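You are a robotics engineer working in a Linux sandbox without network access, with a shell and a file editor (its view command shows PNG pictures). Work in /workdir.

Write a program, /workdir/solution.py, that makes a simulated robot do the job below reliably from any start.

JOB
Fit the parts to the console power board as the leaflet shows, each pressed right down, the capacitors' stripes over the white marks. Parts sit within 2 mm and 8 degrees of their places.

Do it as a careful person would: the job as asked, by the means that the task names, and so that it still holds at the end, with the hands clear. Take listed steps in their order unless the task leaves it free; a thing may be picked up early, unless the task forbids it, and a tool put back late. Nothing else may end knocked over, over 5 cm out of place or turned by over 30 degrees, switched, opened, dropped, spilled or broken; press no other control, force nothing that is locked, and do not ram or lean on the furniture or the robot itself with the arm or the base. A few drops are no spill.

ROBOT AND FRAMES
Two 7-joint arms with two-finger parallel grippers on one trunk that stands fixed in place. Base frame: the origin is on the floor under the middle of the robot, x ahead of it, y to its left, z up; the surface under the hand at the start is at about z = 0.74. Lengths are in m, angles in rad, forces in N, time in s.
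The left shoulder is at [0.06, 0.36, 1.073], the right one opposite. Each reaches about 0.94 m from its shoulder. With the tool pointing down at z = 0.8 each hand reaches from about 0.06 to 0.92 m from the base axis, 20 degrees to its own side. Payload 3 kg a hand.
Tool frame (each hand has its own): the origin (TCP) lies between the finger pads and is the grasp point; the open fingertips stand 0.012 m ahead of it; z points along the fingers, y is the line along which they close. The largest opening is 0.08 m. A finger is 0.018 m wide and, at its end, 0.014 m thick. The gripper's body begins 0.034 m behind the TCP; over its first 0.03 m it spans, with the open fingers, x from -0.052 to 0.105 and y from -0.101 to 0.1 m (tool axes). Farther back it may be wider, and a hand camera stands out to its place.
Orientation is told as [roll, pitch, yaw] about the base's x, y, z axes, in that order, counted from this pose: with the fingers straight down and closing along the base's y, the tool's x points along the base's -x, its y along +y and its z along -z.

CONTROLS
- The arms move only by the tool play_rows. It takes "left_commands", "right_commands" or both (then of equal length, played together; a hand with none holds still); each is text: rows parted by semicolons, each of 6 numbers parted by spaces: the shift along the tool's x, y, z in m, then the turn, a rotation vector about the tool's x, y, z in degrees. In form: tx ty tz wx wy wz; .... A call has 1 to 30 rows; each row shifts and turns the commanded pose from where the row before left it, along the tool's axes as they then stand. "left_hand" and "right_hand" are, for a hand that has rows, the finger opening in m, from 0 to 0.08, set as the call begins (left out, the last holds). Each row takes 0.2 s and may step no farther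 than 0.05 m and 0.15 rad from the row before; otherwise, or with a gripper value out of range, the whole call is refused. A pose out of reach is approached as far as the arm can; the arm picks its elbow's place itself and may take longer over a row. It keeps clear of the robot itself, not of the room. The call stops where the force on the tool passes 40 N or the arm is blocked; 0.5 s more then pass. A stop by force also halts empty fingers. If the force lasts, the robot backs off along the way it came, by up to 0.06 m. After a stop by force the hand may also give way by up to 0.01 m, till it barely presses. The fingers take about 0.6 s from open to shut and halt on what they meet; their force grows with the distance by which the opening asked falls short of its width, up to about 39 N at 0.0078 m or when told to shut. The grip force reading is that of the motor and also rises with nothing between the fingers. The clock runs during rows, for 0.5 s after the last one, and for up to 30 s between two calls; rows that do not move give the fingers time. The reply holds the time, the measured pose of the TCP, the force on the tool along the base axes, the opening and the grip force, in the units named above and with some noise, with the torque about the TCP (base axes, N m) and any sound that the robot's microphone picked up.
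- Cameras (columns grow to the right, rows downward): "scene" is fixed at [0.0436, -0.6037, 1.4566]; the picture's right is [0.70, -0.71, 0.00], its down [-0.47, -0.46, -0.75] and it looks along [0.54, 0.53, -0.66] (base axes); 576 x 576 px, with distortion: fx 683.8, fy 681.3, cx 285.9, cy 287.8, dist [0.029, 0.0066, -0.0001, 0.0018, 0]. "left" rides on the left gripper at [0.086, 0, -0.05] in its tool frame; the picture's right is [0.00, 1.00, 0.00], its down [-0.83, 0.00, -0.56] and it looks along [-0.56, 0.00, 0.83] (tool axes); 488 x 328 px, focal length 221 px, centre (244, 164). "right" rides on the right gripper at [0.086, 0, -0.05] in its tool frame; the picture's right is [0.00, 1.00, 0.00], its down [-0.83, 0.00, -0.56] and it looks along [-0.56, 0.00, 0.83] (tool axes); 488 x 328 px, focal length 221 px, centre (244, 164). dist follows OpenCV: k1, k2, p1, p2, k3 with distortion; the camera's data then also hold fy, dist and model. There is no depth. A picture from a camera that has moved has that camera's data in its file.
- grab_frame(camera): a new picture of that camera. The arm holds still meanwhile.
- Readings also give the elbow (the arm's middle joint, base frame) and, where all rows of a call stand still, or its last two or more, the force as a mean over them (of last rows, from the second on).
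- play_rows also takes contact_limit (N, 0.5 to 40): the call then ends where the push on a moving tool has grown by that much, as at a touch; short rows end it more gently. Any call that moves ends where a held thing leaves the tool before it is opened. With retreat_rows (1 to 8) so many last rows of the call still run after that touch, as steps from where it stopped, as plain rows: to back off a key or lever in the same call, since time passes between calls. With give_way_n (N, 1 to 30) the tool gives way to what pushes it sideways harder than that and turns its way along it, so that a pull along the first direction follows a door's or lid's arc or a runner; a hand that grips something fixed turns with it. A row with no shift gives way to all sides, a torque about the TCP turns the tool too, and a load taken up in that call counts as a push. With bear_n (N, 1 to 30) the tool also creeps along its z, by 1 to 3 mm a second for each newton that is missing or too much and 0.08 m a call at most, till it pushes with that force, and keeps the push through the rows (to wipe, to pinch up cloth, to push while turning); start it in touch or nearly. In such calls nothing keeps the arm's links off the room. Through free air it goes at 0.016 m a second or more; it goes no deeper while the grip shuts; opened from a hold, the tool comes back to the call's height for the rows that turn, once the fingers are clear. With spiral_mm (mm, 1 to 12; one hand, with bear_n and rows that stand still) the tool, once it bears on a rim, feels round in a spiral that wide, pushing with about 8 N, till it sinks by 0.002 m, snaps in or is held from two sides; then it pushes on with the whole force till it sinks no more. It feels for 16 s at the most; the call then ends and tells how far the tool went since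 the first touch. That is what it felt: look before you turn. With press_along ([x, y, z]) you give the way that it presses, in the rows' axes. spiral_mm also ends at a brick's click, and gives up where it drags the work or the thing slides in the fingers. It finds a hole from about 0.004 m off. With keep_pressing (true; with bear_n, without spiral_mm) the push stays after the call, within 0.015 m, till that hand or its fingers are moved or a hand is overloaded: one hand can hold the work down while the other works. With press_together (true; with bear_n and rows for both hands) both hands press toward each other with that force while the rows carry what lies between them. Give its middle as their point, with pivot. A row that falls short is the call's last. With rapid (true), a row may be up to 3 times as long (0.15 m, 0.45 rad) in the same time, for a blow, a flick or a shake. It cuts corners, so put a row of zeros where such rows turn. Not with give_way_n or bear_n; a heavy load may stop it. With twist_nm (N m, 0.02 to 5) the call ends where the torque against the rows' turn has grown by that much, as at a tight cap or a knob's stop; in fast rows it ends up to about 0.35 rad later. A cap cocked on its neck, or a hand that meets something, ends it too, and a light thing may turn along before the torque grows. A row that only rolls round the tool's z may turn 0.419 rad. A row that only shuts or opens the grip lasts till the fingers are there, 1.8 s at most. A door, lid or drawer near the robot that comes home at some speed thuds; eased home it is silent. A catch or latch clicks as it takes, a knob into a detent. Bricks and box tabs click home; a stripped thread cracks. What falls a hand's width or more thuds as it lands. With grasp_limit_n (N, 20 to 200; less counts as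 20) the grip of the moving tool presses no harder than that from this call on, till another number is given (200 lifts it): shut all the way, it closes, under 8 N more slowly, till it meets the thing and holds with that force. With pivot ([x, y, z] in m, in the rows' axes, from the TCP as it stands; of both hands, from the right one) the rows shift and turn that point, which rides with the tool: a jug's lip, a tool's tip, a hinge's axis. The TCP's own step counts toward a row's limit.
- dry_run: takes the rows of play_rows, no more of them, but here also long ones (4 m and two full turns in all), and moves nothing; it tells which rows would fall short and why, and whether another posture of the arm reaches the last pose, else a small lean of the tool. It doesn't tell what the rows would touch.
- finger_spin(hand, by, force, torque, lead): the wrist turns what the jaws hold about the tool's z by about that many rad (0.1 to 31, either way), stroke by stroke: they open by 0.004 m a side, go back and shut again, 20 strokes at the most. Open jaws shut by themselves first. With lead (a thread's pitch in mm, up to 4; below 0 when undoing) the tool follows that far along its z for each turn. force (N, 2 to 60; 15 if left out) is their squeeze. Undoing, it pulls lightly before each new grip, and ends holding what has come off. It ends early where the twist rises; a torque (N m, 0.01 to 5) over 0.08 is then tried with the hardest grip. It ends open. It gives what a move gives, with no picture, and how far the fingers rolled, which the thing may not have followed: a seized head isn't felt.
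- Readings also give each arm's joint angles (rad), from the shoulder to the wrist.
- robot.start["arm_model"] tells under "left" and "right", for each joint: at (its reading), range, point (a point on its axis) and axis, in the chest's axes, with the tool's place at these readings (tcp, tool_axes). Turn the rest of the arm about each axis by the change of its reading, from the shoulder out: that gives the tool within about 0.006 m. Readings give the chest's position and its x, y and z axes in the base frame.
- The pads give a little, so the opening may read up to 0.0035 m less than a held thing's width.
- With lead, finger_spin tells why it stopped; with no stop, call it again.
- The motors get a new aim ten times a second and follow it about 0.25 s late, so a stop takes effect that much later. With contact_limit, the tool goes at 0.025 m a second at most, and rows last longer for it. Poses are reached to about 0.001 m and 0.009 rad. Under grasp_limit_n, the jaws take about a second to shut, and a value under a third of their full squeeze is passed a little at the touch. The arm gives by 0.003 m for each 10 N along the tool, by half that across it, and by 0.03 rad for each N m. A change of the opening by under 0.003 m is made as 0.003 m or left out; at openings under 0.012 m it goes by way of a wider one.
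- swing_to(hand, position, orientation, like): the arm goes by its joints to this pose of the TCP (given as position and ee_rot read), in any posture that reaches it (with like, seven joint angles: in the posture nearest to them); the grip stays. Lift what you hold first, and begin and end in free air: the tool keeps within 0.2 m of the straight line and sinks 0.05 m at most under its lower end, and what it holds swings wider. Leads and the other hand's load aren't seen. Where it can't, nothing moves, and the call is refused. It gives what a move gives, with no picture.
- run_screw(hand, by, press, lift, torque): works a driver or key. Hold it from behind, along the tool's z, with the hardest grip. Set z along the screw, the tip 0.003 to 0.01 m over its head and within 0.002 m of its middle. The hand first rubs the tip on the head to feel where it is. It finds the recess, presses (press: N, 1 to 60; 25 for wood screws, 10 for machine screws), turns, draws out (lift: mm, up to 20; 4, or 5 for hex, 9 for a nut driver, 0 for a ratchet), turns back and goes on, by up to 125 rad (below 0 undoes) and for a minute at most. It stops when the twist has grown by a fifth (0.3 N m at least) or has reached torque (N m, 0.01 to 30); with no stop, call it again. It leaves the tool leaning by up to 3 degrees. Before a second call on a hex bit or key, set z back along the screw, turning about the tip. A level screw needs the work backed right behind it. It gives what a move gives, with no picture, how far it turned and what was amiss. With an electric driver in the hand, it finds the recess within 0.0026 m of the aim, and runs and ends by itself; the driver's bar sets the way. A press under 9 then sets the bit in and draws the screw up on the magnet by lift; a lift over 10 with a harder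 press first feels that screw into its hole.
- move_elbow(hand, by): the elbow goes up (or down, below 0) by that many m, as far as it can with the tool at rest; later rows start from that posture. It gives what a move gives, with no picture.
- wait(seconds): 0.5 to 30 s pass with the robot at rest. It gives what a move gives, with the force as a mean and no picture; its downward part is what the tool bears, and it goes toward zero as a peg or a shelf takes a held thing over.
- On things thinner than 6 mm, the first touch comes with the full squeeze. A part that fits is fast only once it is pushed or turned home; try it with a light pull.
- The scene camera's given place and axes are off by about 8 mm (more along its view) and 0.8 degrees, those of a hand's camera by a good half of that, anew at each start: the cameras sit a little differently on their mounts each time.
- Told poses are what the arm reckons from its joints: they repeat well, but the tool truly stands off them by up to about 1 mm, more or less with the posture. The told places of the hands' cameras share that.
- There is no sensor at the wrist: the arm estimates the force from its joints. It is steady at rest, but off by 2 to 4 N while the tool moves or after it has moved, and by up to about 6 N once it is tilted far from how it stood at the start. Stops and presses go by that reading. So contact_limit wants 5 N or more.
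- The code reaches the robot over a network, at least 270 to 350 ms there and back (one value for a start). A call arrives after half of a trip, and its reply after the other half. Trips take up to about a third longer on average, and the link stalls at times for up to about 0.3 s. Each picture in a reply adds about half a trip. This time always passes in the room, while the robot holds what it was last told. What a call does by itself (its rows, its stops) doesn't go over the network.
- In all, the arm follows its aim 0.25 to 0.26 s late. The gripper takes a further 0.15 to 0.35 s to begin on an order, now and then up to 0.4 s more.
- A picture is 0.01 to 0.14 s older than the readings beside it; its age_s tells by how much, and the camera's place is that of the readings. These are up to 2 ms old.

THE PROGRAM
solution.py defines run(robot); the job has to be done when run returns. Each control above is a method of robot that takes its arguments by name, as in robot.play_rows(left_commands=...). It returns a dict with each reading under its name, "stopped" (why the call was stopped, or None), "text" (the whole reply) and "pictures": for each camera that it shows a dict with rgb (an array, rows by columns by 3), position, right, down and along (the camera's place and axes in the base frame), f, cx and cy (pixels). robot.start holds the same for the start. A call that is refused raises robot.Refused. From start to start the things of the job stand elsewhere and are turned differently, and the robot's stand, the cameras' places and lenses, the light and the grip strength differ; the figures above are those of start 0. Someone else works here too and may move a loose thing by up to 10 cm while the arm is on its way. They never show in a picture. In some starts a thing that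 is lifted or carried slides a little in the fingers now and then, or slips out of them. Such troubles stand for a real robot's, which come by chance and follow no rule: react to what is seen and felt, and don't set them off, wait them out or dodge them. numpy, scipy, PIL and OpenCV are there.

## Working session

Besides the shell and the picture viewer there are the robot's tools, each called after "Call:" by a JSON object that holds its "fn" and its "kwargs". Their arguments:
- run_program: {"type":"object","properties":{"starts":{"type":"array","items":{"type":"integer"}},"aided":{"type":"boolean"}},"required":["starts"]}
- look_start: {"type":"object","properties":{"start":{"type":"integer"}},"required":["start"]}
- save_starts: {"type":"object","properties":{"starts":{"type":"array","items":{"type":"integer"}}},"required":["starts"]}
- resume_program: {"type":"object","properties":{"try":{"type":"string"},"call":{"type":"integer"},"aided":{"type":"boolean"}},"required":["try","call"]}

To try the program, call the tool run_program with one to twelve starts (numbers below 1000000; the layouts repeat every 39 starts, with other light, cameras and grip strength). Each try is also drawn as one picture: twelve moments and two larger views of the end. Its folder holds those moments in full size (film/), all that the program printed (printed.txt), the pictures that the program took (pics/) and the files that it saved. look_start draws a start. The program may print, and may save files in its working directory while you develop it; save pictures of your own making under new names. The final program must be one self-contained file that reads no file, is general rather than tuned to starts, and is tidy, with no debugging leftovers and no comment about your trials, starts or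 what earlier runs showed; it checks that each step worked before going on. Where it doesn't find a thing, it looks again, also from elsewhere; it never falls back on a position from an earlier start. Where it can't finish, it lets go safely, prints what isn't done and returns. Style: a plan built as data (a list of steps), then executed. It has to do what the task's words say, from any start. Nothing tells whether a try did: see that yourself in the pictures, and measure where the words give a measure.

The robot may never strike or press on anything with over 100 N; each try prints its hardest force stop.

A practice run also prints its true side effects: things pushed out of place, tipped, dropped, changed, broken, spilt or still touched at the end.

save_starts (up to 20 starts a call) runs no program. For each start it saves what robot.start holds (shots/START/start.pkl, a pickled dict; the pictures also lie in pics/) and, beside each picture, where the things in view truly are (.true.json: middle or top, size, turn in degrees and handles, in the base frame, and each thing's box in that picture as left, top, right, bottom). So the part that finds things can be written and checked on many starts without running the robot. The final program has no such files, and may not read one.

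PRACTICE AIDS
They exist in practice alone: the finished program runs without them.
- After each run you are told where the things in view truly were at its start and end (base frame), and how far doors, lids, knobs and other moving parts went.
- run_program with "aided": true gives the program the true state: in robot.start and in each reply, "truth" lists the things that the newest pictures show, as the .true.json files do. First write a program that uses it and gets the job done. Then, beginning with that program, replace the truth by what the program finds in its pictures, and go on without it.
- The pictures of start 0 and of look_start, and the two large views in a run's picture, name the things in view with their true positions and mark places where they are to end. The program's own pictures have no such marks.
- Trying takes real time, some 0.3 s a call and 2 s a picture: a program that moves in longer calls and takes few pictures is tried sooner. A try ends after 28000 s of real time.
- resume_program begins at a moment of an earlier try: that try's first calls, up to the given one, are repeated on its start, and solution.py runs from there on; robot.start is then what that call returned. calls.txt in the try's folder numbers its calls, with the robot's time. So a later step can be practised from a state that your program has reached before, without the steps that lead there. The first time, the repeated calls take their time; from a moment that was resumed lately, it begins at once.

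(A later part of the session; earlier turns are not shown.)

Call:
{"fn": "run_program", "kwargs": {"starts": [243,244,245,246,247,248,249,250,251,252,253,254]}}

```text
start 243: the program ran to its end; ended at 1440 s after 704 calls; force stops 0; side effects: none; picture: runs/049_start243/film.png
truly, at the start (base frame, m): mains connector middle [0.536, 0.362, 0.749], turned -177.0 degrees; disc varistor middle [0.365, 0.23, 0.763], turned -90.0 degrees; film capacitor middle [0.535, -0.223, 0.756], turned 25.0 degrees; copper choke middle [0.328, 0.247, 0.758], turned -127.0 degrees; bridge rectifier middle [0.365, -0.15, 0.763], turned 90.0 degrees; large capacitor middle [0.402, 0.227, 0.759], turned -29.0 degrees; large capacitor middle [0.435, -0.21, 0.771], turned 0.0 degrees; transistor heat sink middle [0.295, 0.032, 0.756], turned 159.0 degrees; transformer middle [0.341, -0.057, 0.765], turned -109.0 degrees; small capacitor middle [0.497, 0.33, 0.756], turned 159.0 degrees; small capacitor middle [0.551, -0.151, 0.756], turned 82.0 degrees; small capacitor middle [0.38, 0.198, 0.756], turned -105.0 degrees; output connector middle [0.282, 0.104, 0.755], turned 84.0 degrees; console power board middle [0.465, 0.01, 0.757], turned -90.0 degrees; green job tray middle [0.425, 0.01, 0.767], turned -90.0 degrees; leaflet middle [0.684, 0.02, 0.873], turned -90.0 degrees
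truly, at the end (base frame, m): mains connector middle [0.431, 0.106, 0.77], turned -90.0 degrees; disc varistor middle [0.469, 0.1, 0.772], turned -90.0 degrees; film capacitor middle [0.505, 0.098, 0.772], turned -90.0 degrees; copper choke middle [0.503, 0.054, 0.775], turned -90.0 degrees; bridge rectifier middle [0.467, 0.054, 0.772], turned -90.0 degrees; large capacitor middle [0.431, 0.026, 0.781], turned -90.0 degrees; large capacitor middle [0.431, 0.064, 0.781], turned -90.0 degrees; transistor heat sink middle [0.509, -0.002, 0.779], turned -90.0 degrees; transformer middle [0.461, -0.016, 0.777], turned -90.0 degrees; small capacitor middle [0.467, -0.058, 0.776], turned -90.0 degrees; small capacitor middle [0.501, -0.058, 0.775], turned -90.0 degrees; white parts box inner wall middle [0.372, -0.7, 0.741], turned to 0.0 degrees (shut 90.0, open 0.0); white parts box left front ear middle [0.481, -0.748, 0.741], turned to -0.0 degrees (shut 90.0, open 0.0); white parts box wall top middle [0.372, -0.725, 0.741], turned to -0.0 degrees (shut 90.0, open 0.0); white parts box front wall middle [0.372, -0.751, 0.741], turned to -0.0 degrees (shut 90.0, open 0.0)
truly, parts that move: white parts box inner wall turns from 90 (shut) to 0 (open) degrees: 0 at the start, 0 to 0 on the way, 0 at the end; white parts box left front ear turns from 90 (shut) to 0 (open) degrees: -0 at the start, -0 to -0 on the way, -0 at the end; white parts box wall top turns from 90 (shut) to 0 (open) degrees: -0 at the start, -0 to -0 on the way, -0 at the end; white parts box front wall turns from 90 (shut) to 0 (open) degrees: -0 at the start, -0 to -0 on the way, -0 at the end

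start 244: the program ran to its end; ended at 1317 s after 690 calls; force stops 0; side effects: none; picture: runs/049_start244/film.png
truly, at the start (base frame, m): mains connector middle [0.597, 0.288, 0.757], turned 87.0 degrees; disc varistor middle [0.565, 0.23, 0.763], turned -90.0 degrees; film capacitor middle [0.738, -0.293, 0.753], turned 48.0 degrees; copper choke middle [0.498, 0.145, 0.758], turned -175.0 degrees; bridge rectifier middle [0.565, -0.15, 0.763], turned 90.0 degrees; large capacitor middle [0.682, 0.212, 0.759], turned 20.0 degrees; large capacitor middle [0.605, -0.253, 0.759], turned 0.0 degrees; transistor heat sink middle [0.492, -0.035, 0.756], turned 26.0 degrees; transformer middle [0.495, -0.19, 0.765], turned -25.0 degrees; small capacitor middle [0.739, 0.195, 0.756], turned 28.0 degrees; small capacitor middle [0.745, -0.22, 0.756], turned -35.0 degrees; small capacitor middle [0.546, 0.108, 0.756], turned 9.0 degrees; output connector middle [0.567, -0.308, 0.755], turned -101.0 degrees; green job tray middle [0.625, 0.01, 0.767], turned -90.0 degrees; console power board middle [0.665, 0.01, 0.757], turned -90.0 degrees
truly, at the end (base frame, m): mains connector middle [0.631, 0.105, 0.77], turned -90.0 degrees; disc varistor middle [0.669, 0.099, 0.773], turned -90.0 degrees; film capacitor middle [0.705, 0.098, 0.772], turned 90.0 degrees; copper choke middle [0.703, 0.054, 0.775], turned -90.0 degrees; bridge rectifier middle [0.667, 0.053, 0.772], turned -90.0 degrees; large capacitor middle [0.631, 0.025, 0.781], turned -90.0 degrees; large capacitor middle [0.631, 0.063, 0.781], turned -90.0 degrees; transistor heat sink middle [0.709, -0.002, 0.779], turned -90.0 degrees; transformer middle [0.661, -0.017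, 0.777], turned -90.0 degrees; small capacitor middle [0.633, -0.059, 0.775], turned -90.0 degrees; small capacitor middle [0.702, -0.058, 0.776], turned -90.0 degrees; small capacitor middle [0.667, -0.059, 0.775], turned -90.0 degrees; output connector middle [0.667, -0.091, 0.77], turned -90.0 degrees; white parts box inner wall middle [0.572, -0.7, 0.741], turned to 0.0 degrees (shut 90.0, open 0.0); white parts box wall top middle [0.572, -0.725, 0.741], turned to -0.0 degrees (shut 90.0, open 0.0); white parts box right front ear middle [0.463, -0.749, 0.741], turned to -0.0 degrees (shut 90.0, open 0.0)
truly, parts that move: white parts box inner wall turns from 90 (shut) to 0 (open) degrees: 0 at the start, 0 to 0 on the way, 0 at the end; white parts box wall top turns from 90 (shut) to 0 (open) degrees: -0 at the start, -0 to -0 on the way, -0 at the end; white parts box right front ear turns from 90 (shut) to 0 (open) degrees: -0 at the start, -0 to -0 on the way, -0 at the end

start 245: the program ran to its end; ended at 2089 s after 1045 calls; force stops 0; side effects: none; picture: runs/049_start245/film.png
truly, at the start (base frame, m): mains connector middle [0.65, 0.153, 0.757], turned -52.0 degrees; disc varistor middle [0.465, 0.23, 0.763], turned -90.0 degrees; film capacitor middle [0.627, -0.238, 0.753], turned 106.0 degrees; copper choke middle [0.483, 0.333, 0.758], turned 8.0 degrees; bridge rectifier middle [0.465, -0.15, 0.763], turned 90.0 degrees; large capacitor middle [0.503, 0.236, 0.759], turned -93.0 degrees; large capacitor middle [0.54, -0.282, 0.759], turned -65.0 degrees; transistor heat sink middle [0.46, 0.084, 0.756], turned 153.0 degrees; transformer middle [0.45, -0.048, 0.765], turned -107.0 degrees; small capacitor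 middle [0.628, 0.258, 0.756], turned 86.0 degrees; small capacitor middle [0.584, -0.162, 0.756], turned 33.0 degrees; small capacitor middle [0.425, 0.159, 0.756], turned -13.0 degrees; output connector middle [0.439, 0.006, 0.755], turned -120.0 degrees; console power board middle [0.565, 0.01, 0.757], turned -90.0 degrees; green job tray middle [0.525, 0.01, 0.767], turned -90.0 degrees; leaflet middle [0.78, 0.01, 0.873], turned -90.0 degrees
truly, at the end (base frame, m): mains connector middle [0.532, 0.106, 0.771], turned -90.0 degrees; disc varistor middle [0.57, 0.1, 0.773], turned -90.0 degrees; film capacitor middle [0.606, 0.098, 0.772], turned -90.0 degrees; copper choke middle [0.604, 0.054, 0.775], turned -90.0 degrees; bridge rectifier middle [0.568, 0.054, 0.772], turned -90.0 degrees; large capacitor middle [0.532, 0.064, 0.781], turned -90.0 degrees; large capacitor middle [0.575, -0.12, 0.768], turned -3.0 degrees; transistor heat sink middle [0.61, -0.002, 0.779], turned -90.0 degrees; transformer middle [0.562, -0.016, 0.777], turned -90.0 degrees; small capacitor middle [0.569, -0.058, 0.775], turned -90.0 degrees; small capacitor middle [0.534, -0.058, 0.775], turned -90.0 degrees; small capacitor middle [0.601, -0.058, 0.775], turned -90.0 degrees; output connector middle [0.568, -0.09, 0.769], turned -90.0 degrees; white parts box inner wall middle [0.472, -0.7, 0.741], turned to 0.0 degrees (shut 90.0, open 0.0); white parts box wall top middle [0.472, -0.725, 0.741], turned to -0.0 degrees (shut 90.0, open 0.0); white parts box front wall middle [0.472, -0.751, 0.741], turned to -0.0 degrees (shut 90.0, open 0.0)
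truly, parts that move: white parts box inner wall turns from 90 (shut) to 0 (open) degrees: 0 at the start, 0 to 0 on the way, 0 at the end; white parts box wall top turns from 90 (shut) to 0 (open) degrees: -0 at the start, -0 to -0 on the way, -0 at the end; white parts box front wall turns from 90 (shut) to 0 (open) degrees: -0 at the start, -0 to -0 on the way, -0 at the end; white parts box left front ear turns from 90 (shut) to 0 (open) degrees: -0 at the start, -0 to -0 on the way, -0 at the end
Stopped, as the large capacitor for C3 is nowhere to be seen. Not fitted: C3.

start 246: the program ran to its end; ended at 1862 s after 885 calls; force stops 0; side effects: none; picture: runs/049_start246/film.png
truly, at the start (base frame, m): mains connector middle [0.613, 0.274, 0.757], turned -63.0 degrees; disc varistor middle [0.515, 0.18, 0.763], turned -90.0 degrees; film capacitor middle [0.725, -0.279, 0.753], turned -118.0 degrees; copper choke middle [0.664, 0.331, 0.75], turned -162.0 degrees; bridge rectifier middle [0.515, -0.2, 0.763], turned 90.0 degrees; large capacitor middle [0.532, 0.153, 0.759], turned -164.0 degrees; large capacitor middle [0.609, -0.305, 0.759], turned 84.0 degrees; transistor heat sink middle [0.556, 0.269, 0.756], turned -120.0 degrees; transformer middle [0.517, -0.341, 0.765], turned 34.0 degrees; small capacitor middle [0.659, 0.214, 0.756], turned -97.0 degrees; small capacitor middle [0.669, -0.238, 0.756], turned 69.0 degrees; small capacitor middle [0.453, 0.134, 0.756], turned 82.0 degrees; output connector middle [0.568, -0.319, 0.755], turned -137.0 degrees; green job tray middle [0.575, -0.04, 0.767], turned -90.0 degrees; console power board middle [0.615, -0.04, 0.757], turned -90.0 degrees; leaflet middle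 [0.83, -0.04, 0.873], turned -90.0 degrees
truly, at the end (base frame, m): mains connector middle [0.581, 0.057, 0.771], turned -90.0 degrees; disc varistor middle [0.619, 0.05, 0.772], turned -90.0 degrees; film capacitor middle [0.655, 0.048, 0.772], turned -90.0 degrees; copper choke middle [0.654, 0.005, 0.775], turned -90.0 degrees; bridge rectifier middle [0.618, 0.005, 0.772], turned -90.0 degrees; large capacitor middle [0.582, -0.024, 0.781], turned -90.0 degrees; large capacitor middle [0.581, 0.015, 0.781], turned -90.0 degrees; transistor heat sink middle [0.66, -0.051, 0.779], turned -90.0 degrees; transformer middle [0.612, -0.065, 0.777], turned -90.0 degrees; small capacitor middle [0.583, -0.108, 0.776], turned -90.0 degrees; small capacitor middle [0.652, -0.107, 0.775], turned -90.0 degrees; small capacitor middle [0.618, -0.107, 0.775], turned -90.0 degrees; output connector middle [0.618, -0.139, 0.769], turned -90.0 degrees; white parts box inner wall middle [0.522, -0.749, 0.741], turned to 0.0 degrees (shut 90.0, open 0.0); white parts box wall top middle [0.522, -0.775, 0.741], turned to -0.0 degrees (shut 90.0, open 0.0); white parts box front wall middle [0.522, -0.801, 0.741], turned to -0.0 degrees (shut 90.0, open 0.0)
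truly, parts that move: white parts box inner wall turns from 90 (shut) to 0 (open) degrees: 0 at the start, 0 to 0 on the way, 0 at the end; white parts box wall top turns from 90 (shut) to 0 (open) degrees: -0 at the start, -0 to -0 on the way, -0 at the end; white parts box front wall turns from 90 (shut) to 0 (open) degrees: -0 at the start, -0 to -0 on the way, -0 at the end

start 247: the program ran to its end; ended at 1237 s after 643 calls; force stops 0; side effects: none; picture: runs/049_start247/film.png
truly, at the start (base frame, m): mains connector middle [0.281, 0.219, 0.757], turned -179.0 degrees; disc varistor middle [0.365, 0.18, 0.763], turned -90.0 degrees; film capacitor middle [0.505, -0.26, 0.763], turned 0.0 degrees; copper choke middle [0.354, 0.053, 0.758], turned 170.0 degrees; bridge rectifier middle [0.365, -0.2, 0.763], turned 90.0 degrees; large capacitor middle [0.43, 0.232, 0.759], turned 5.0 degrees; large capacitor middle [0.482, -0.297, 0.759], turned 17.0 degrees; transistor heat sink middle [0.333, 0.114, 0.758], turned -108.0 degrees; transformer middle [0.34, -0.106, 0.765], turned 65.0 degrees; small capacitor middle [0.529, 0.202, 0.756], turned 17.0 degrees; small capacitor middle [0.505, -0.2, 0.766], turned -90.0 degrees; small capacitor middle [0.286, 0.108, 0.756], turned 46.0 degrees; output connector middle [0.539, -0.302, 0.755], turned 80.0 degrees; leaflet middle [0.683, -0.014, 0.873], turned -90.0 degrees; console power board middle [0.465, -0.04, 0.757], turned -90.0 degrees; green job tray middle [0.425, -0.04, 0.767], turned -90.0 degrees
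truly, at the end (base frame, m): mains connector middle [0.431, 0.056, 0.771], turned -90.0 degrees; disc varistor middle [0.469, 0.05, 0.772], turned -90.0 degrees; film capacitor middle [0.505, 0.048, 0.772], turned -90.0 degrees; copper choke middle [0.503, 0.004, 0.775], turned -90.0 degrees; bridge rectifier middle [0.467, 0.005, 0.772], turned -90.0 degrees; large capacitor middle [0.431, -0.024, 0.781], turned -90.0 degrees; large capacitor middle [0.431, 0.014, 0.781], turned -90.0 degrees; transistor heat sink middle [0.51, -0.052, 0.779], turned -90.0 degrees; transformer middle [0.461, -0.066, 0.777], turned -90.0 degrees; small capacitor middle [0.433, -0.108, 0.775], turned -90.0 degrees; small capacitor middle [0.467, -0.108, 0.775], turned -90.0 degrees; small capacitor middle [0.501, -0.108, 0.775], turned -90.0 degrees; output connector middle [0.467, -0.14, 0.769], turned -90.0 degrees; white parts box inner wall middle [0.372, -0.75, 0.741], turned to 0.0 degrees (shut 90.0, open 0.0); white parts box left front ear middle [0.481, -0.798, 0.741], turned to -0.0 degrees (shut 90.0, open 0.0)
truly, parts that move: white parts box inner wall turns from 90 (shut) to 0 (open) degrees: 0 at the start, 0 to 0 on the way, 0 at the end; white parts box left front ear turns from 90 (shut) to 0 (open) degrees: -0 at the start, -0 to -0 on the way, -0 at the end

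start 248: the program ran to its end; ended at 1504 s after 770 calls; force stops 0; side effects: none; picture: runs/049_start248/film.png
truly, at the start (base frame, m): mains connector middle [0.592, 0.265, 0.752], turned 82.0 degrees; disc varistor middle [0.465, 0.13, 0.763], turned -90.0 degrees; film capacitor middle [0.632, -0.317, 0.753], turned 71.0 degrees; copper choke middle [0.385, 0.162, 0.758], turned 178.0 degrees; bridge rectifier middle [0.465, -0.25, 0.763], turned 90.0 degrees; large capacitor middle [0.495, 0.209, 0.759], turned -70.0 degrees; large capacitor middle [0.508, -0.314, 0.759], turned -179.0 degrees; transistor heat sink middle [0.427, 0.057, 0.756], turned 122.0 degrees; transformer middle [0.395, -0.291, 0.765], turned -64.0 degrees; small capacitor middle [0.605, 0.13, 0.766], turned 90.0 degrees; small capacitor middle [0.651, -0.253, 0.756], turned -52.0 degrees; small capacitor middle [0.363, 0.109, 0.751], turned 150.0 degrees; output connector middle [0.655, -0.209, 0.755], turned 4.0 degrees; console power board middle [0.565, -0.09, 0.757], turned -90.0 degrees; green job tray middle [0.525, -0.09, 0.767], turned -90.0 degrees; leaflet middle [0.78, -0.09, 0.873], turned -90.0 degrees
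truly, at the end (base frame, m): mains connector middle [0.531, 0.006, 0.77], turned -90.0 degrees; disc varistor middle [0.569, 0.0, 0.772], turned -90.0 degrees; film capacitor middle [0.605, -0.002, 0.772], turned -90.0 degrees; copper choke middle [0.603, -0.046, 0.775], turned -90.0 degrees; bridge rectifier middle [0.567, -0.046, 0.772], turned -90.0 degrees; large capacitor middle [0.531, -0.036, 0.781], turned -90.0 degrees; large capacitor middle [0.531, -0.074, 0.781], turned -90.0 degrees; transistor heat sink middle [0.609, -0.102, 0.779], turned -90.0 degrees; transformer middle [0.561, -0.116, 0.777], turned -90.0 degrees; small capacitor middle [0.567, -0.158, 0.775], turned -90.0 degrees; small capacitor middle [0.601, -0.158, 0.775], turned -90.0 degrees; small capacitor middle [0.533, -0.158, 0.775], turned -90.0 degrees; output connector middle [0.567, -0.19, 0.77], turned -90.0 degrees; white parts box inner wall middle [0.472, -0.8, 0.741], turned to 0.0 degrees (shut 90.0, open 0.0); console power board middle [0.565, -0.09, 0.757], turned -90.0 degrees
truly, parts that move: white parts box inner wall turns from 90 (shut) to 0 (open) degrees: 0 at the start, 0 to 0 on the way, 0 at the end

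start 249: the program ran to its end; ended at 1310 s after 685 calls; force stops 0; side effects: none; picture: runs/049_start249/film.png
truly, at the start (base frame, m): mains connector middle [0.383, -0.029, 0.757], turned -43.0 degrees; disc varistor middle [0.415, 0.13, 0.763], turned -90.0 degrees; film capacitor middle [0.571, -0.382, 0.753], turned -164.0 degrees; copper choke middle [0.472, 0.083, 0.766], turned -126.0 degrees; bridge rectifier middle [0.415, -0.25, 0.763], turned 90.0 degrees; large capacitor middle [0.526, 0.082, 0.759], turned 156.0 degrees; large capacitor middle [0.405, -0.362, 0.759], turned 33.0 degrees; transistor heat sink middle [0.389, 0.218, 0.756], turned 34.0 degrees; transformer middle [0.377, -0.083, 0.765], turned -82.0 degrees; small capacitor middle [0.58, 0.166, 0.756], turned 90.0 degrees; small capacitor middle [0.606, -0.29, 0.756], turned -30.0 degrees; small capacitor middle [0.355, 0.054, 0.756], turned 107.0 degrees; output connector middle [0.501, -0.366, 0.755], turned 144.0 degrees; console power board middle [0.515, -0.09, 0.757], turned -90.0 degrees; green job tray middle [0.475, -0.09, 0.767], turned -90.0 degrees; leaflet middle [0.73, -0.09, 0.873], turned -90.0 degrees
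truly, at the end (base frame, m): mains connector middle [0.483, 0.006, 0.77], turned -90.0 degrees; disc varistor middle [0.521, -0.001, 0.773], turned -90.0 degrees; film capacitor middle [0.557, -0.003, 0.772], turned -90.0 degrees; copper choke middle [0.555, -0.046, 0.775], turned -90.0 degrees; bridge rectifier middle [0.519, -0.046, 0.772], turned -90.0 degrees; large capacitor middle [0.483, -0.074, 0.781], turned -90.0 degrees; large capacitor middle [0.483, -0.036, 0.781], turned -90.0 degrees; transistor heat sink middle [0.56, -0.102, 0.779], turned -90.0 degrees; transformer middle [0.512, -0.116, 0.777], turned -90.0 degrees; small capacitor middle [0.552, -0.158, 0.775], turned -90.0 degrees; small capacitor middle [0.484, -0.158, 0.775], turned -90.0 degrees; small capacitor middle [0.519, -0.158, 0.775], turned -90.0 degrees; output connector middle [0.518, -0.19, 0.769], turned -90.0 degrees; console power board middle [0.516, -0.09, 0.757], turned -90.0 degrees; white parts box inner wall middle [0.422, -0.8, 0.741], turned to 0.0 degrees (shut 90.0, open 0.0); green job tray middle [0.475, -0.09, 0.767], turned -90.0 degrees
truly, parts that move: white parts box inner wall turns from 90 (shut) to 0 (open) degrees: 0 at the start, 0 to 0 on the way, 0 at the end

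start 250: the program ran to its end; ended at 1496 s after 749 calls; force stops 0; side effects: none; picture: runs/049_start250/film.png
truly, at the start (base frame, m): mains connector middle [0.399, 0.038, 0.757], turned 11.0 degrees; disc varistor middle [0.415, 0.23, 0.763], turned -90.0 degrees; film capacitor middle [0.607, -0.258, 0.753], turned 25.0 degrees; copper choke middle [0.452, 0.15, 0.758], turned -3.0 degrees; bridge rectifier middle [0.415, -0.15, 0.763], turned 90.0 degrees; large capacitor middle [0.45, 0.247, 0.759], turned -11.0 degrees; large capacitor middle [0.534, -0.252, 0.759], turned -37.0 degrees; transistor heat sink middle [0.392, -0.094, 0.756], turned 72.0 degrees; transformer middle [0.334, -0.202, 0.765], turned -103.0 degrees; small capacitor middle [0.607, 0.219, 0.756], turned 12.0 degrees; small capacitor middle [0.609, -0.158, 0.756], turned -12.0 degrees; small capacitor middle [0.395, 0.116, 0.756], turned 20.0 degrees; output connector middle [0.362, -0.252, 0.755], turned -135.0 degrees; console power board middle [0.515, 0.01, 0.757], turned -90.0 degrees; leaflet middle [0.73, 0.01, 0.873], turned -90.0 degrees; green job tray middle [0.475, 0.01, 0.767], turned -90.0 degrees
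truly, at the end (base frame, m): mains connector middle [0.482, 0.106, 0.77], turned -90.0 degrees; disc varistor middle [0.52, 0.1, 0.773], turned -90.0 degrees; film capacitor middle [0.556, 0.098, 0.772], turned -90.0 degrees; copper choke middle [0.554, 0.054, 0.775], turned -90.0 degrees; bridge rectifier middle [0.518, 0.054, 0.772], turned -90.0 degrees; large capacitor middle [0.482, 0.026, 0.781], turned -90.0 degrees; large capacitor middle [0.482, 0.064, 0.781], turned -90.0 degrees; transistor heat sink middle [0.56, -0.002, 0.779], turned -90.0 degrees; transformer middle [0.512, -0.016, 0.777], turned -90.0 degrees; small capacitor middle [0.552, -0.058, 0.775], turned -90.0 degrees; small capacitor middle [0.484, -0.058, 0.775], turned -90.0 degrees; small capacitor middle [0.518, -0.058, 0.775], turned -90.0 degrees; output connector middle [0.518, -0.09, 0.769], turned -90.0 degrees; white parts box inner wall middle [0.422, -0.7, 0.741], turned to 0.0 degrees (shut 90.0, open 0.0); white parts box wall top middle [0.422, -0.725, 0.741], turned to -0.0 degrees (shut 90.0, open 0.0); white parts box left front ear middle [0.531, -0.748, 0.741], turned to -0.0 degrees (shut 90.0, open 0.0)
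truly, parts that move: white parts box inner wall turns from 90 (shut) to 0 (open) degrees: 0 at the start, 0 to 0 on the way, 0 at the end; white parts box wall top turns from 90 (shut) to 0 (open) degrees: -0 at the start, -0 to -0 on the way, -0 at the end; white parts box left front ear turns from 90 (shut) to 0 (open) degrees: -0 at the start, -0 to -0 on the way, -0 at the end

start 251: the program ran to its end; ended at 1740 s after 841 calls; force stops 0; side effects: none; picture: runs/049_start251/film.png
truly, at the start (base frame, m): mains connector middle [0.531, 0.361, 0.749], turned -101.0 degrees; disc varistor middle [0.365, 0.23, 0.763], turned -90.0 degrees; film capacitor middle [0.554, -0.267, 0.753], turned 43.0 degrees; copper choke middle [0.423, 0.318, 0.758], turned 122.0 degrees; bridge rectifier middle [0.365, -0.15, 0.763], turned 90.0 degrees; large capacitor middle [0.382, 0.193, 0.759], turned -144.0 degrees; large capacitor middle [0.423, -0.265, 0.759], turned -87.0 degrees; transistor heat sink middle [0.268, 0.047, 0.754], turned -175.0 degrees; transformer middle [0.37, -0.305, 0.765], turned -81.0 degrees; small capacitor middle [0.54, 0.202, 0.756], turned 168.0 degrees; small capacitor middle [0.487, -0.173, 0.756], turned 13.0 degrees; small capacitor middle [0.36, 0.065, 0.756], turned 51.0 degrees; output connector middle [0.349, -0.253, 0.755], turned 3.0 degrees; leaflet middle [0.68, 0.01, 0.873], turned -90.0 degrees; console power board middle [0.465, 0.01, 0.757], turned -90.0 degrees; green job tray middle [0.425, 0.01, 0.767], turned -90.0 degrees
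truly, at the end (base frame, m): mains connector middle [0.431, 0.106, 0.771], turned -90.0 degrees; disc varistor middle [0.469, 0.1, 0.773], turned -90.0 degrees; film capacitor middle [0.505, 0.098, 0.772], turned -90.0 degrees; copper choke middle [0.503, 0.054, 0.775], turned -90.0 degrees; bridge rectifier middle [0.467, 0.054, 0.772], turned -90.0 degrees; large capacitor middle [0.432, 0.026, 0.781], turned -90.0 degrees; large capacitor middle [0.432, 0.064, 0.781], turned -90.0 degrees; transistor heat sink middle [0.51, -0.002, 0.779], turned -90.0 degrees; transformer middle [0.462, -0.016, 0.777], turned -90.0 degrees; small capacitor middle [0.433, -0.058, 0.775], turned -90.0 degrees; small capacitor middle [0.503, -0.058, 0.776], turned -90.0 degrees; small capacitor middle [0.467, -0.058, 0.775], turned -90.0 degrees; output connector middle [0.468, -0.09, 0.77], turned -90.0 degrees; white parts box inner wall middle [0.372, -0.7, 0.741], turned to 0.0 degrees (shut 90.0, open 0.0); white parts box left front ear middle [0.481, -0.748, 0.741], turned to -0.0 degrees (shut 90.0, open 0.0); white parts box wall top middle [0.372, -0.725, 0.741], turned to -0.0 degrees (shut 90.0, open 0.0)
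truly, parts that move: white parts box inner wall turns from 90 (shut) to 0 (open) degrees: 0 at the start, 0 to 0 on the way, 0 at the end; white parts box wall top turns from 90 (shut) to 0 (open) degrees: -0 at the start, -0 to -0 on the way, -0 at the end; white parts box front wall turns from 90 (shut) to 0 (open) degrees: -0 at the start, -0 to -0 on the way, -0 at the end; white parts box left front ear turns from 90 (shut) to 0 (open) degrees: -0 at the start, -0 to -0 on the way, -0 at the end

start 252: the program ran to its end; ended at 1432 s after 719 calls; force stops 0; side effects: none; picture: runs/049_start252/film.png
truly, at the start (base frame, m): mains connector middle [0.605, 0.176, 0.757], turned 1.0 degrees; disc varistor middle [0.415, 0.23, 0.763], turned -90.0 degrees; film capacitor middle [0.604, -0.294, 0.753], turned -64.0 degrees; copper choke middle [0.372, 0.171, 0.758], turned 36.0 degrees; bridge rectifier middle [0.415, -0.15, 0.763], turned 90.0 degrees; large capacitor middle [0.531, 0.223, 0.759], turned -178.0 degrees; large capacitor middle [0.45, -0.232, 0.759], turned -166.0 degrees; transistor heat sink middle [0.45, 0.353, 0.753], turned 175.0 degrees; transformer middle [0.371, -0.257, 0.765], turned -163.0 degrees; small capacitor middle [0.584, 0.218, 0.756], turned 77.0 degrees; small capacitor middle [0.606, -0.161, 0.756], turned -137.0 degrees; small capacitor middle [0.415, 0.17, 0.766], turned 180.0 degrees; output connector middle [0.374, 0.088, 0.755], turned 111.0 degrees; leaflet middle [0.73, 0.01, 0.873], turned -90.0 degrees; console power board middle [0.515, 0.01, 0.757], turned -90.0 degrees; green job tray middle [0.475, 0.01, 0.767], turned -90.0 degrees
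truly, at the end (base frame, m): mains connector middle [0.482, 0.106, 0.771], turned -90.0 degrees; disc varistor middle [0.52, 0.1, 0.773], turned -90.0 degrees; film capacitor middle [0.556, 0.097, 0.772], turned -90.0 degrees; copper choke middle [0.554, 0.054, 0.775], turned -90.0 degrees; bridge rectifier middle [0.518, 0.054, 0.772], turned -90.0 degrees; large capacitor middle [0.482, 0.026, 0.781], turned -90.0 degrees; large capacitor middle [0.481, 0.064, 0.781], turned -90.0 degrees; transistor heat sink middle [0.56, -0.002, 0.779], turned -90.0 degrees; transformer middle [0.511, -0.016, 0.777], turned -90.0 degrees; small capacitor middle [0.483, -0.058, 0.775], turned -90.0 degrees; small capacitor middle [0.552, -0.058, 0.775], turned -90.0 degrees; small capacitor middle [0.517, -0.058, 0.775], turned -90.0 degrees; output connector middle [0.517, -0.09, 0.77], turned -90.0 degrees; white parts box inner wall middle [0.422, -0.7, 0.741], turned to 0.0 degrees (shut 90.0, open 0.0); white parts box wall top middle [0.422, -0.725, 0.741], turned to -0.0 degrees (shut 90.0, open 0.0); white parts box left front ear middle [0.531, -0.749, 0.741], turned to -0.0 degrees (shut 90.0, open 0.0)
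truly, parts that move: white parts box inner wall turns from 90 (shut) to 0 (open) degrees: 0 at the start, 0 to 0 on the way, 0 at the end; white parts box wall top turns from 90 (shut) to 0 (open) degrees: -0 at the start, -0 to -0 on the way, -0 at the end; white parts box left front ear turns from 90 (shut) to 0 (open) degrees: -0 at the start, -0 to -0 on the way, -0 at the end

start 253: the program ran to its end; ended at 1423 s after 728 calls; force stops 0; side effects: none; picture: runs/049_start253/film.png
truly, at the start (base frame, m): mains connector middle [0.532, 0.349, 0.754], turned 86.0 degrees; disc varistor middle [0.415, 0.23, 0.763], turned -90.0 degrees; film capacitor middle [0.581, -0.288, 0.753], turned -91.0 degrees; copper choke middle [0.482, 0.328, 0.758], turned 15.0 degrees; bridge rectifier middle [0.415, -0.15, 0.763], turned 90.0 degrees; large capacitor middle [0.433, 0.222, 0.759], turned 178.0 degrees; large capacitor middle [0.505, -0.246, 0.759], turned -33.0 degrees; transistor heat sink middle [0.349, 0.047, 0.756], turned -4.0 degrees; transformer middle [0.38, -0.004, 0.765], turned 128.0 degrees; small capacitor middle [0.515, 0.24, 0.756], turned 178.0 degrees; small capacitor middle [0.547, -0.171, 0.756], turned 75.0 degrees; small capacitor middle [0.399, 0.117, 0.756], turned 96.0 degrees; output connector middle [0.46, -0.164, 0.757], turned -179.0 degrees; leaflet middle [0.73, 0.01, 0.873], turned -90.0 degrees; console power board middle [0.515, 0.01, 0.757], turned -90.0 degrees; green job tray middle [0.475, 0.01, 0.767], turned -90.0 degrees
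truly, at the end (base frame, m): mains connector middle [0.48, 0.105, 0.77], turned -90.0 degrees; disc varistor middle [0.518, 0.099, 0.773], turned -90.0 degrees; film capacitor middle [0.554, 0.097, 0.772], turned -90.0 degrees; copper choke middle [0.552, 0.053, 0.775], turned -90.0 degrees; bridge rectifier middle [0.516, 0.053, 0.772], turned -90.0 degrees; large capacitor middle [0.48, 0.025, 0.781], turned -90.0 degrees; large capacitor middle [0.481, 0.063, 0.781], turned -90.0 degrees; transistor heat sink middle [0.559, -0.003, 0.779], turned -90.0 degrees; transformer middle [0.511, -0.017, 0.777], turned -90.0 degrees; small capacitor middle [0.551, -0.059, 0.775], turned -90.0 degrees; small capacitor middle [0.484, -0.059, 0.775], turned -90.0 degrees; small capacitor middle [0.517, -0.059, 0.775], turned -90.0 degrees; output connector middle [0.517, -0.091, 0.77], turned -90.0 degrees; white parts box inner wall middle [0.422, -0.7, 0.741], turned to 0.0 degrees (shut 90.0, open 0.0); white parts box wall top middle [0.422, -0.725, 0.741], turned to -0.0 degrees (shut 90.0, open 0.0); white parts box left front ear middle [0.531, -0.748, 0.741], turned to -0.0 degrees (shut 90.0, open 0.0)
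truly, parts that move: white parts box inner wall turns from 90 (shut) to 0 (open) degrees: 0 at the start, 0 to 0 on the way, 0 at the end; white parts box wall top turns from 90 (shut) to 0 (open) degrees: -0 at the start, -0 to -0 on the way, -0 at the end; white parts box left front ear turns from 90 (shut) to 0 (open) degrees: -0 at the start, -0 to -0 on the way, -0 at the end

start 254: the program ran to its end; ended at 1546 s after 785 calls; force stops 0; side effects: none; picture: runs/049_start254/film.png
truly, at the start (base frame, m): mains connector middle [0.547, 0.214, 0.757], turned -41.0 degrees; disc varistor middle [0.515, 0.18, 0.763], turned -90.0 degrees; film capacitor middle [0.69, -0.239, 0.753], turned 95.0 degrees; copper choke middle [0.701, 0.127, 0.758], turned 151.0 degrees; bridge rectifier middle [0.515, -0.2, 0.763], turned 90.0 degrees; large capacitor middle [0.577, 0.267, 0.759], turned -163.0 degrees; large capacitor middle [0.547, -0.242, 0.759], turned -169.0 degrees; transistor heat sink middle [0.64, 0.286, 0.756], turned -157.0 degrees; transformer middle [0.575, -0.358, 0.765], turned -112.0 degrees; small capacitor middle [0.653, 0.212, 0.756], turned -103.0 degrees; small capacitor middle [0.691, -0.183, 0.756], turned -179.0 degrees; small capacitor middle [0.445, 0.119, 0.756], turned -141.0 degrees; output connector middle [0.465, -0.113, 0.755], turned -129.0 degrees; console power board middle [0.615, -0.04, 0.757], turned -90.0 degrees; green job tray middle [0.575, -0.04, 0.767], turned -90.0 degrees; leaflet middle [0.83, -0.04, 0.873], turned -90.0 degrees
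truly, at the end (base frame, m): mains connector middle [0.581, 0.056, 0.77], turned -90.0 degrees; disc varistor middle [0.619, 0.05, 0.772], turned -90.0 degrees; film capacitor middle [0.655, 0.048, 0.772], turned -90.0 degrees; copper choke middle [0.653, 0.005, 0.775], turned -90.0 degrees; bridge rectifier middle [0.617, 0.005, 0.772], turned -90.0 degrees; large capacitor middle [0.582, 0.015, 0.781], turned -90.0 degrees; large capacitor middle [0.581, -0.023, 0.781], turned -90.0 degrees; transistor heat sink middle [0.66, -0.051, 0.779], turned -90.0 degrees; transformer middle [0.611, -0.065, 0.777], turned -90.0 degrees; small capacitor middle [0.651, -0.107, 0.775], turned -90.0 degrees; small capacitor middle [0.584, -0.108, 0.775], turned -90.0 degrees; small capacitor middle [0.617, -0.107, 0.775], turned -90.0 degrees; output connector middle [0.618, -0.139, 0.77], turned -90.0 degrees; white parts box inner wall middle [0.522, -0.749, 0.741], turned to 0.0 degrees (shut 90.0, open 0.0); white parts box wall top middle [0.522, -0.775, 0.741], turned to -0.0 degrees (shut 90.0, open 0.0); white parts box front wall middle [0.522, -0.801, 0.741], turned to -0.0 degrees (shut 90.0, open 0.0)
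truly, parts that move: white parts box inner wall turns from 90 (shut) to 0 (open) degrees: 0 at the start, 0 to 0 on the way, 0 at the end; white parts box wall top turns from 90 (shut) to 0 (open) degrees: -0 at the start, -0 to -0 on the way, -0 at the end; white parts box front wall turns from 90 (shut) to 0 (open) degrees: -0 at the start, -0 to -0 on the way, -0 at the end
```

View /workdir/runs/049_start245/film.png

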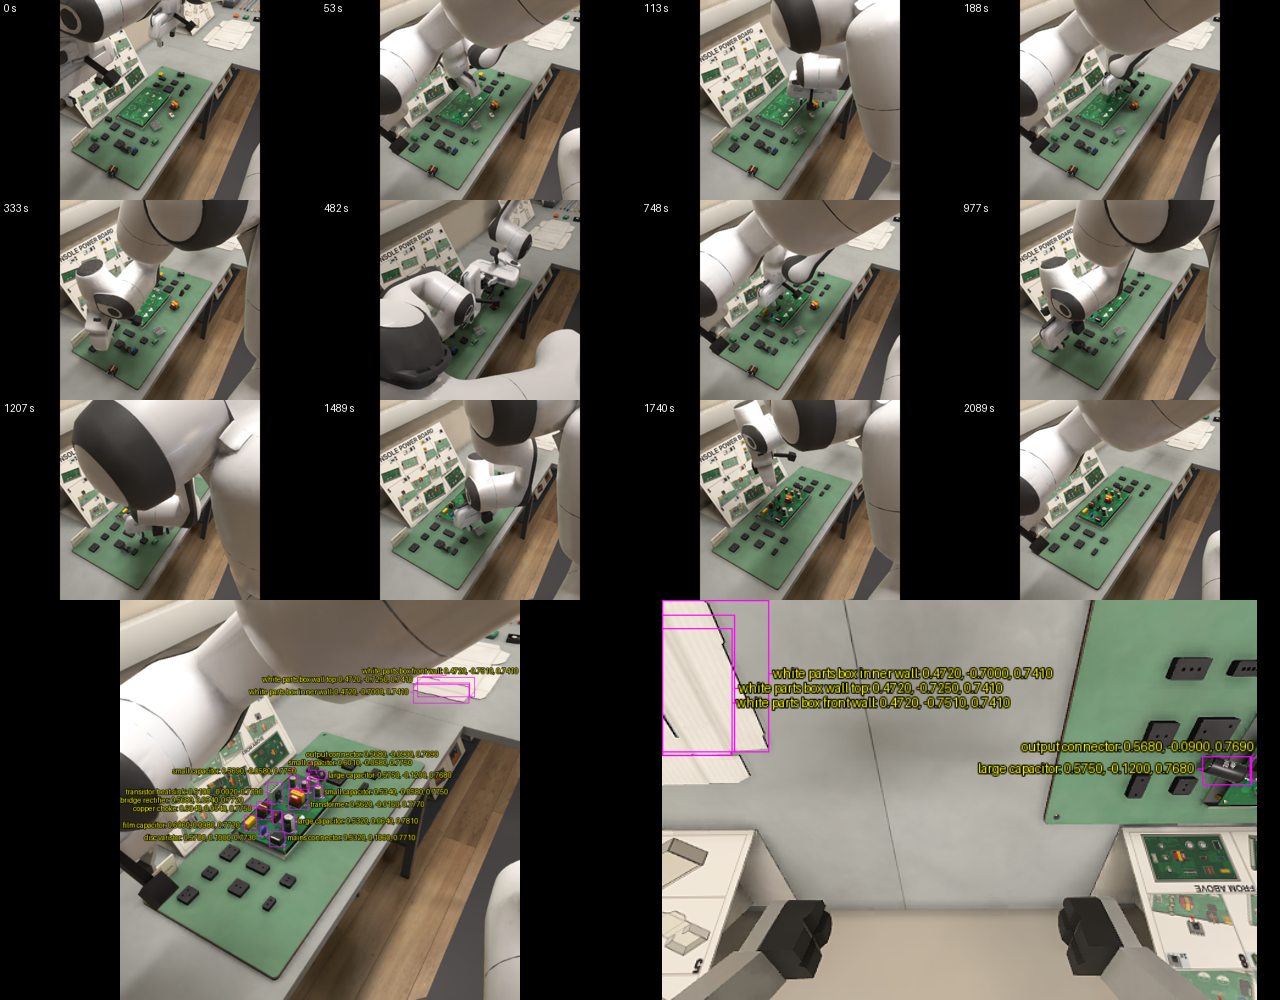

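```bash
cd /workdir; ls runs/049_start245 runs/049_start245/film; ls runs/049_start243/pics | tail -4; grep -n -i -E "left the tool|thud|snap" runs/049_start245/calls.txt | cut -c1-200; head -c 600 runs/049_start245/calls.txt; ls runs/049_start245/pics | grep png | tail -90 | tr '\n' ' '
```

```text
runs/049_start245:
calls.txt
film
film.png
pics
printed.txt
solution.py

runs/049_start245/film:
00_0s.png
01_53s.png
02_113s.png
03_188s.png
04_333s.png
05_482s.png
06_748s.png
07_977s.png
08_1207s.png
09_1489s.png
10_1740s.png
11_2089s.png
752_right.json
752_right.png
760_right.json
760_right.png
1 1.3 s play_rows
2 2.9 s play_rows
3 3.2 s dry_run
4 6.3 s play_rows
5 6.6 s dry_run
6 9.8 s play_rows
7 10.1 s grab_frame
8 11.1 s dry_run
9 13.1 s play_rows
10 13.3 s grab_frame
11 13.8 s dry_run
12 17.0 s play_rows
13 17.3 s grab_frame
14 17.7 s dry_run
15 20.9 s play_rows
16 21.2 s grab_frame
17 21.6 s dry_run
18 24.8 s play_rows
19 25.1 s grab_frame
20 25.5 s dry_run
21 28.7 s play_rows
22 29.0 s grab_frame
23 29.4 s dry_run
24 30.8 s play_rows
25 31.1 s grab_frame
26 31.5 s dry_run
27 33.5 s play_rows
28 33.8 s grab_frame
29 34.2 s dry_run
30 36.2 s play_rows
31 36.5 s grab_frame
32 36.473_right.png 476_right.png 479_right.png 490_right.png 493_right.png 497_right.png 500_right.png 503_right.png 506_right.png 517_left.png 521_left.png 533_left.png 542_left.png 545_left.png 550_left.png 554_left.png 567_left.png 571_left.png 574_left.png 587_left.png 590_left.png 593_left.png 596_left.png 599_left.png 603_left.png 617_right.png 620_right.png 638_right.png 648_right.png 653_left.png 657_left.png 662_left.png 676_left.png 679_left.png 682_left.png 695_right.png 698_right.png 715_right.png 725_right.png 728_right.png 731_right.png 743_right.png 746_right.png 750_right.png 762_left.png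 765_left.png 779_left.png 787_left.png 790_left.png 794_left.png 799_left.png 811_right.png 814_right.png 828_right.png 838_right.png 842_right.png 846_right.png 849_right.png 862_right.png 865_right.png 868_right.png 871_left.png 874_left.png 878_left.png 891_right.png 894_right.png 908_right.png 918_right.png 925_left.png 928_left.png 931_left.png 934_left.png 937_left.png 942_right.png 945_right.png 948_right.png 951_right.png 954_right.png 959_left.png 963_left.png 966_left.png 969_left.png 972_left.png 976_left.png 979_left.png 984_right.png 987_right.png 990_right.png 993_right.png 996_right.png 
```

```bash
cd /workdir; export OMP_NUM_THREADS=1 OPENBLAS_NUM_THREADS=1; python3 - <<'E'
import cv2,numpy as np,glob
ims=[]
for c in (811,814,828,838,842,846,849,862,865,868,871,891):
    f=glob.glob(f'runs/049_start245/pics/{c}_*.png')[0]
    im=cv2.rotate(cv2.imread(f),cv2.ROTATE_180); cv2.putText(im,f.split('/')[-1],(5,20),0,0.6,(0,255,255),2); ims.append(im)
cv2.imwrite('v/a.png',np.vstack([np.hstack(ims[i:i+3]) for i in range(0,12,3)]))
E
sed -n 800,880p runs/049_start245/calls.txt | grep -v dry_run | tr '\n' ';'; cat runs/049_start245/pics/868_right.json; ls runs/049_start245/pics | grep png | head -130 | tail -75 | tr '\n' ' '
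```

```text
801 1607.6 s play_rows;803 1611.4 s play_rows;804 1611.6 s grab_frame;806 1616.3 s play_rows;807 1616.6 s grab_frame;809 1619.6 s play_rows;810 1619.9 s grab_frame;812 1637.5 s play_rows;813 1637.8 s grab_frame;815 1642.8 s play_rows;816 1643.1 s grab_frame;818 1652.5 s play_rows;819 1652.8 s grab_frame;820 1654.6 s play_rows;821 1655.5 s play_rows;822 1657.3 s play_rows;823 1658.3 s play_rows;824 1659.3 s play_rows;825 1661.5 s play_rows;826 1662.9 s play_rows;827 1665.0 s play_rows;829 1672.3 s play_rows;831 1678.6 s play_rows;832 1678.8 s grab_frame;834 1680.7 s play_rows;835 1681.0 s grab_frame;837 1684.4 s play_rows;838 1686.0 s play_rows;839 1687.8 s play_rows;840 1689.9 s play_rows;841 1692.1 s play_rows;842 1694.1 s play_rows;844 1698.8 s play_rows;845 1704.1 s swing_to;847 1711.2 s play_rows;848 1712.2 s play_rows;849 1712.5 s grab_frame;850 1714.2 s play_rows;851 1715.2 s play_rows;852 1716.1 s play_rows;853 1717.7 s play_rows;854 1718.7 s play_rows;855 1719.7 s play_rows;856 1723.8 s play_rows;857 1726.0 s play_rows;858 1728.0 s play_rows;859 1728.2 s grab_frame;861 1733.7 s play_rows;862 1736.0 s swing_to;864 1739.8 s play_rows;865 1740.1 s grab_frame;867 1742.5 s play_rows;868 1742.8 s grab_frame;870 1745.2 s play_rows;871 1745.5 s grab_frame;873 1747.9 s play_rows;874 1748.2 s grab_frame;876 1750.6 s play_rows;877 1750.9 s grab_frame;879 1753.9 s play_rows;{"position": [0.4691, -0.2787, 0.9315], "right": [-0.6445, 0.7646, -0.0029], "down": [0.63, 0.5332, 0.5646], "along": [0.4332, 0.3621, -0.8254], "f": 220.8, "cx": 244.0, "cy": 164.0, "age_s": 0.094}1100_right.png 1104_right.png 111_right.png 114_right.png 130_right.png 138_right.png 145_left.png 148_left.png 162_left.png 167_left.png 184_left.png 189_left.png 194_left.png 206_left.png 209_left.png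 212_left.png 217_left.png 221_left.png 237_left.png 240_left.png 243_left.png 255_right.png 258_right.png 273_right.png 283_right.png 286_right.png 289_right.png 292_right.png 308_right.png 312_right.png 315_right.png 326_left.png 330_left.png 345_left.png 355_left.png 358_left.png 361_left.png 364_left.png 377_left.png 384_left.png 390_right.png 393_right.png 397_right.png 409_right.png 420_right.png 426_left.png 429_left.png 432_left.png 443_right.png 446_right.png 460_right.png 470_right.png 473_right.png 476_right.png 479_right.png 490_right.png 493_right.png 497_right.png 500_right.png 503_right.png 506_right.png 517_left.png 521_left.png 533_left.png 542_left.png 545_left.png 550_left.png 554_left.png 567_left.png 571_left.png 574_left.png 587_left.png 590_left.png 593_left.png 596_left.png 
```

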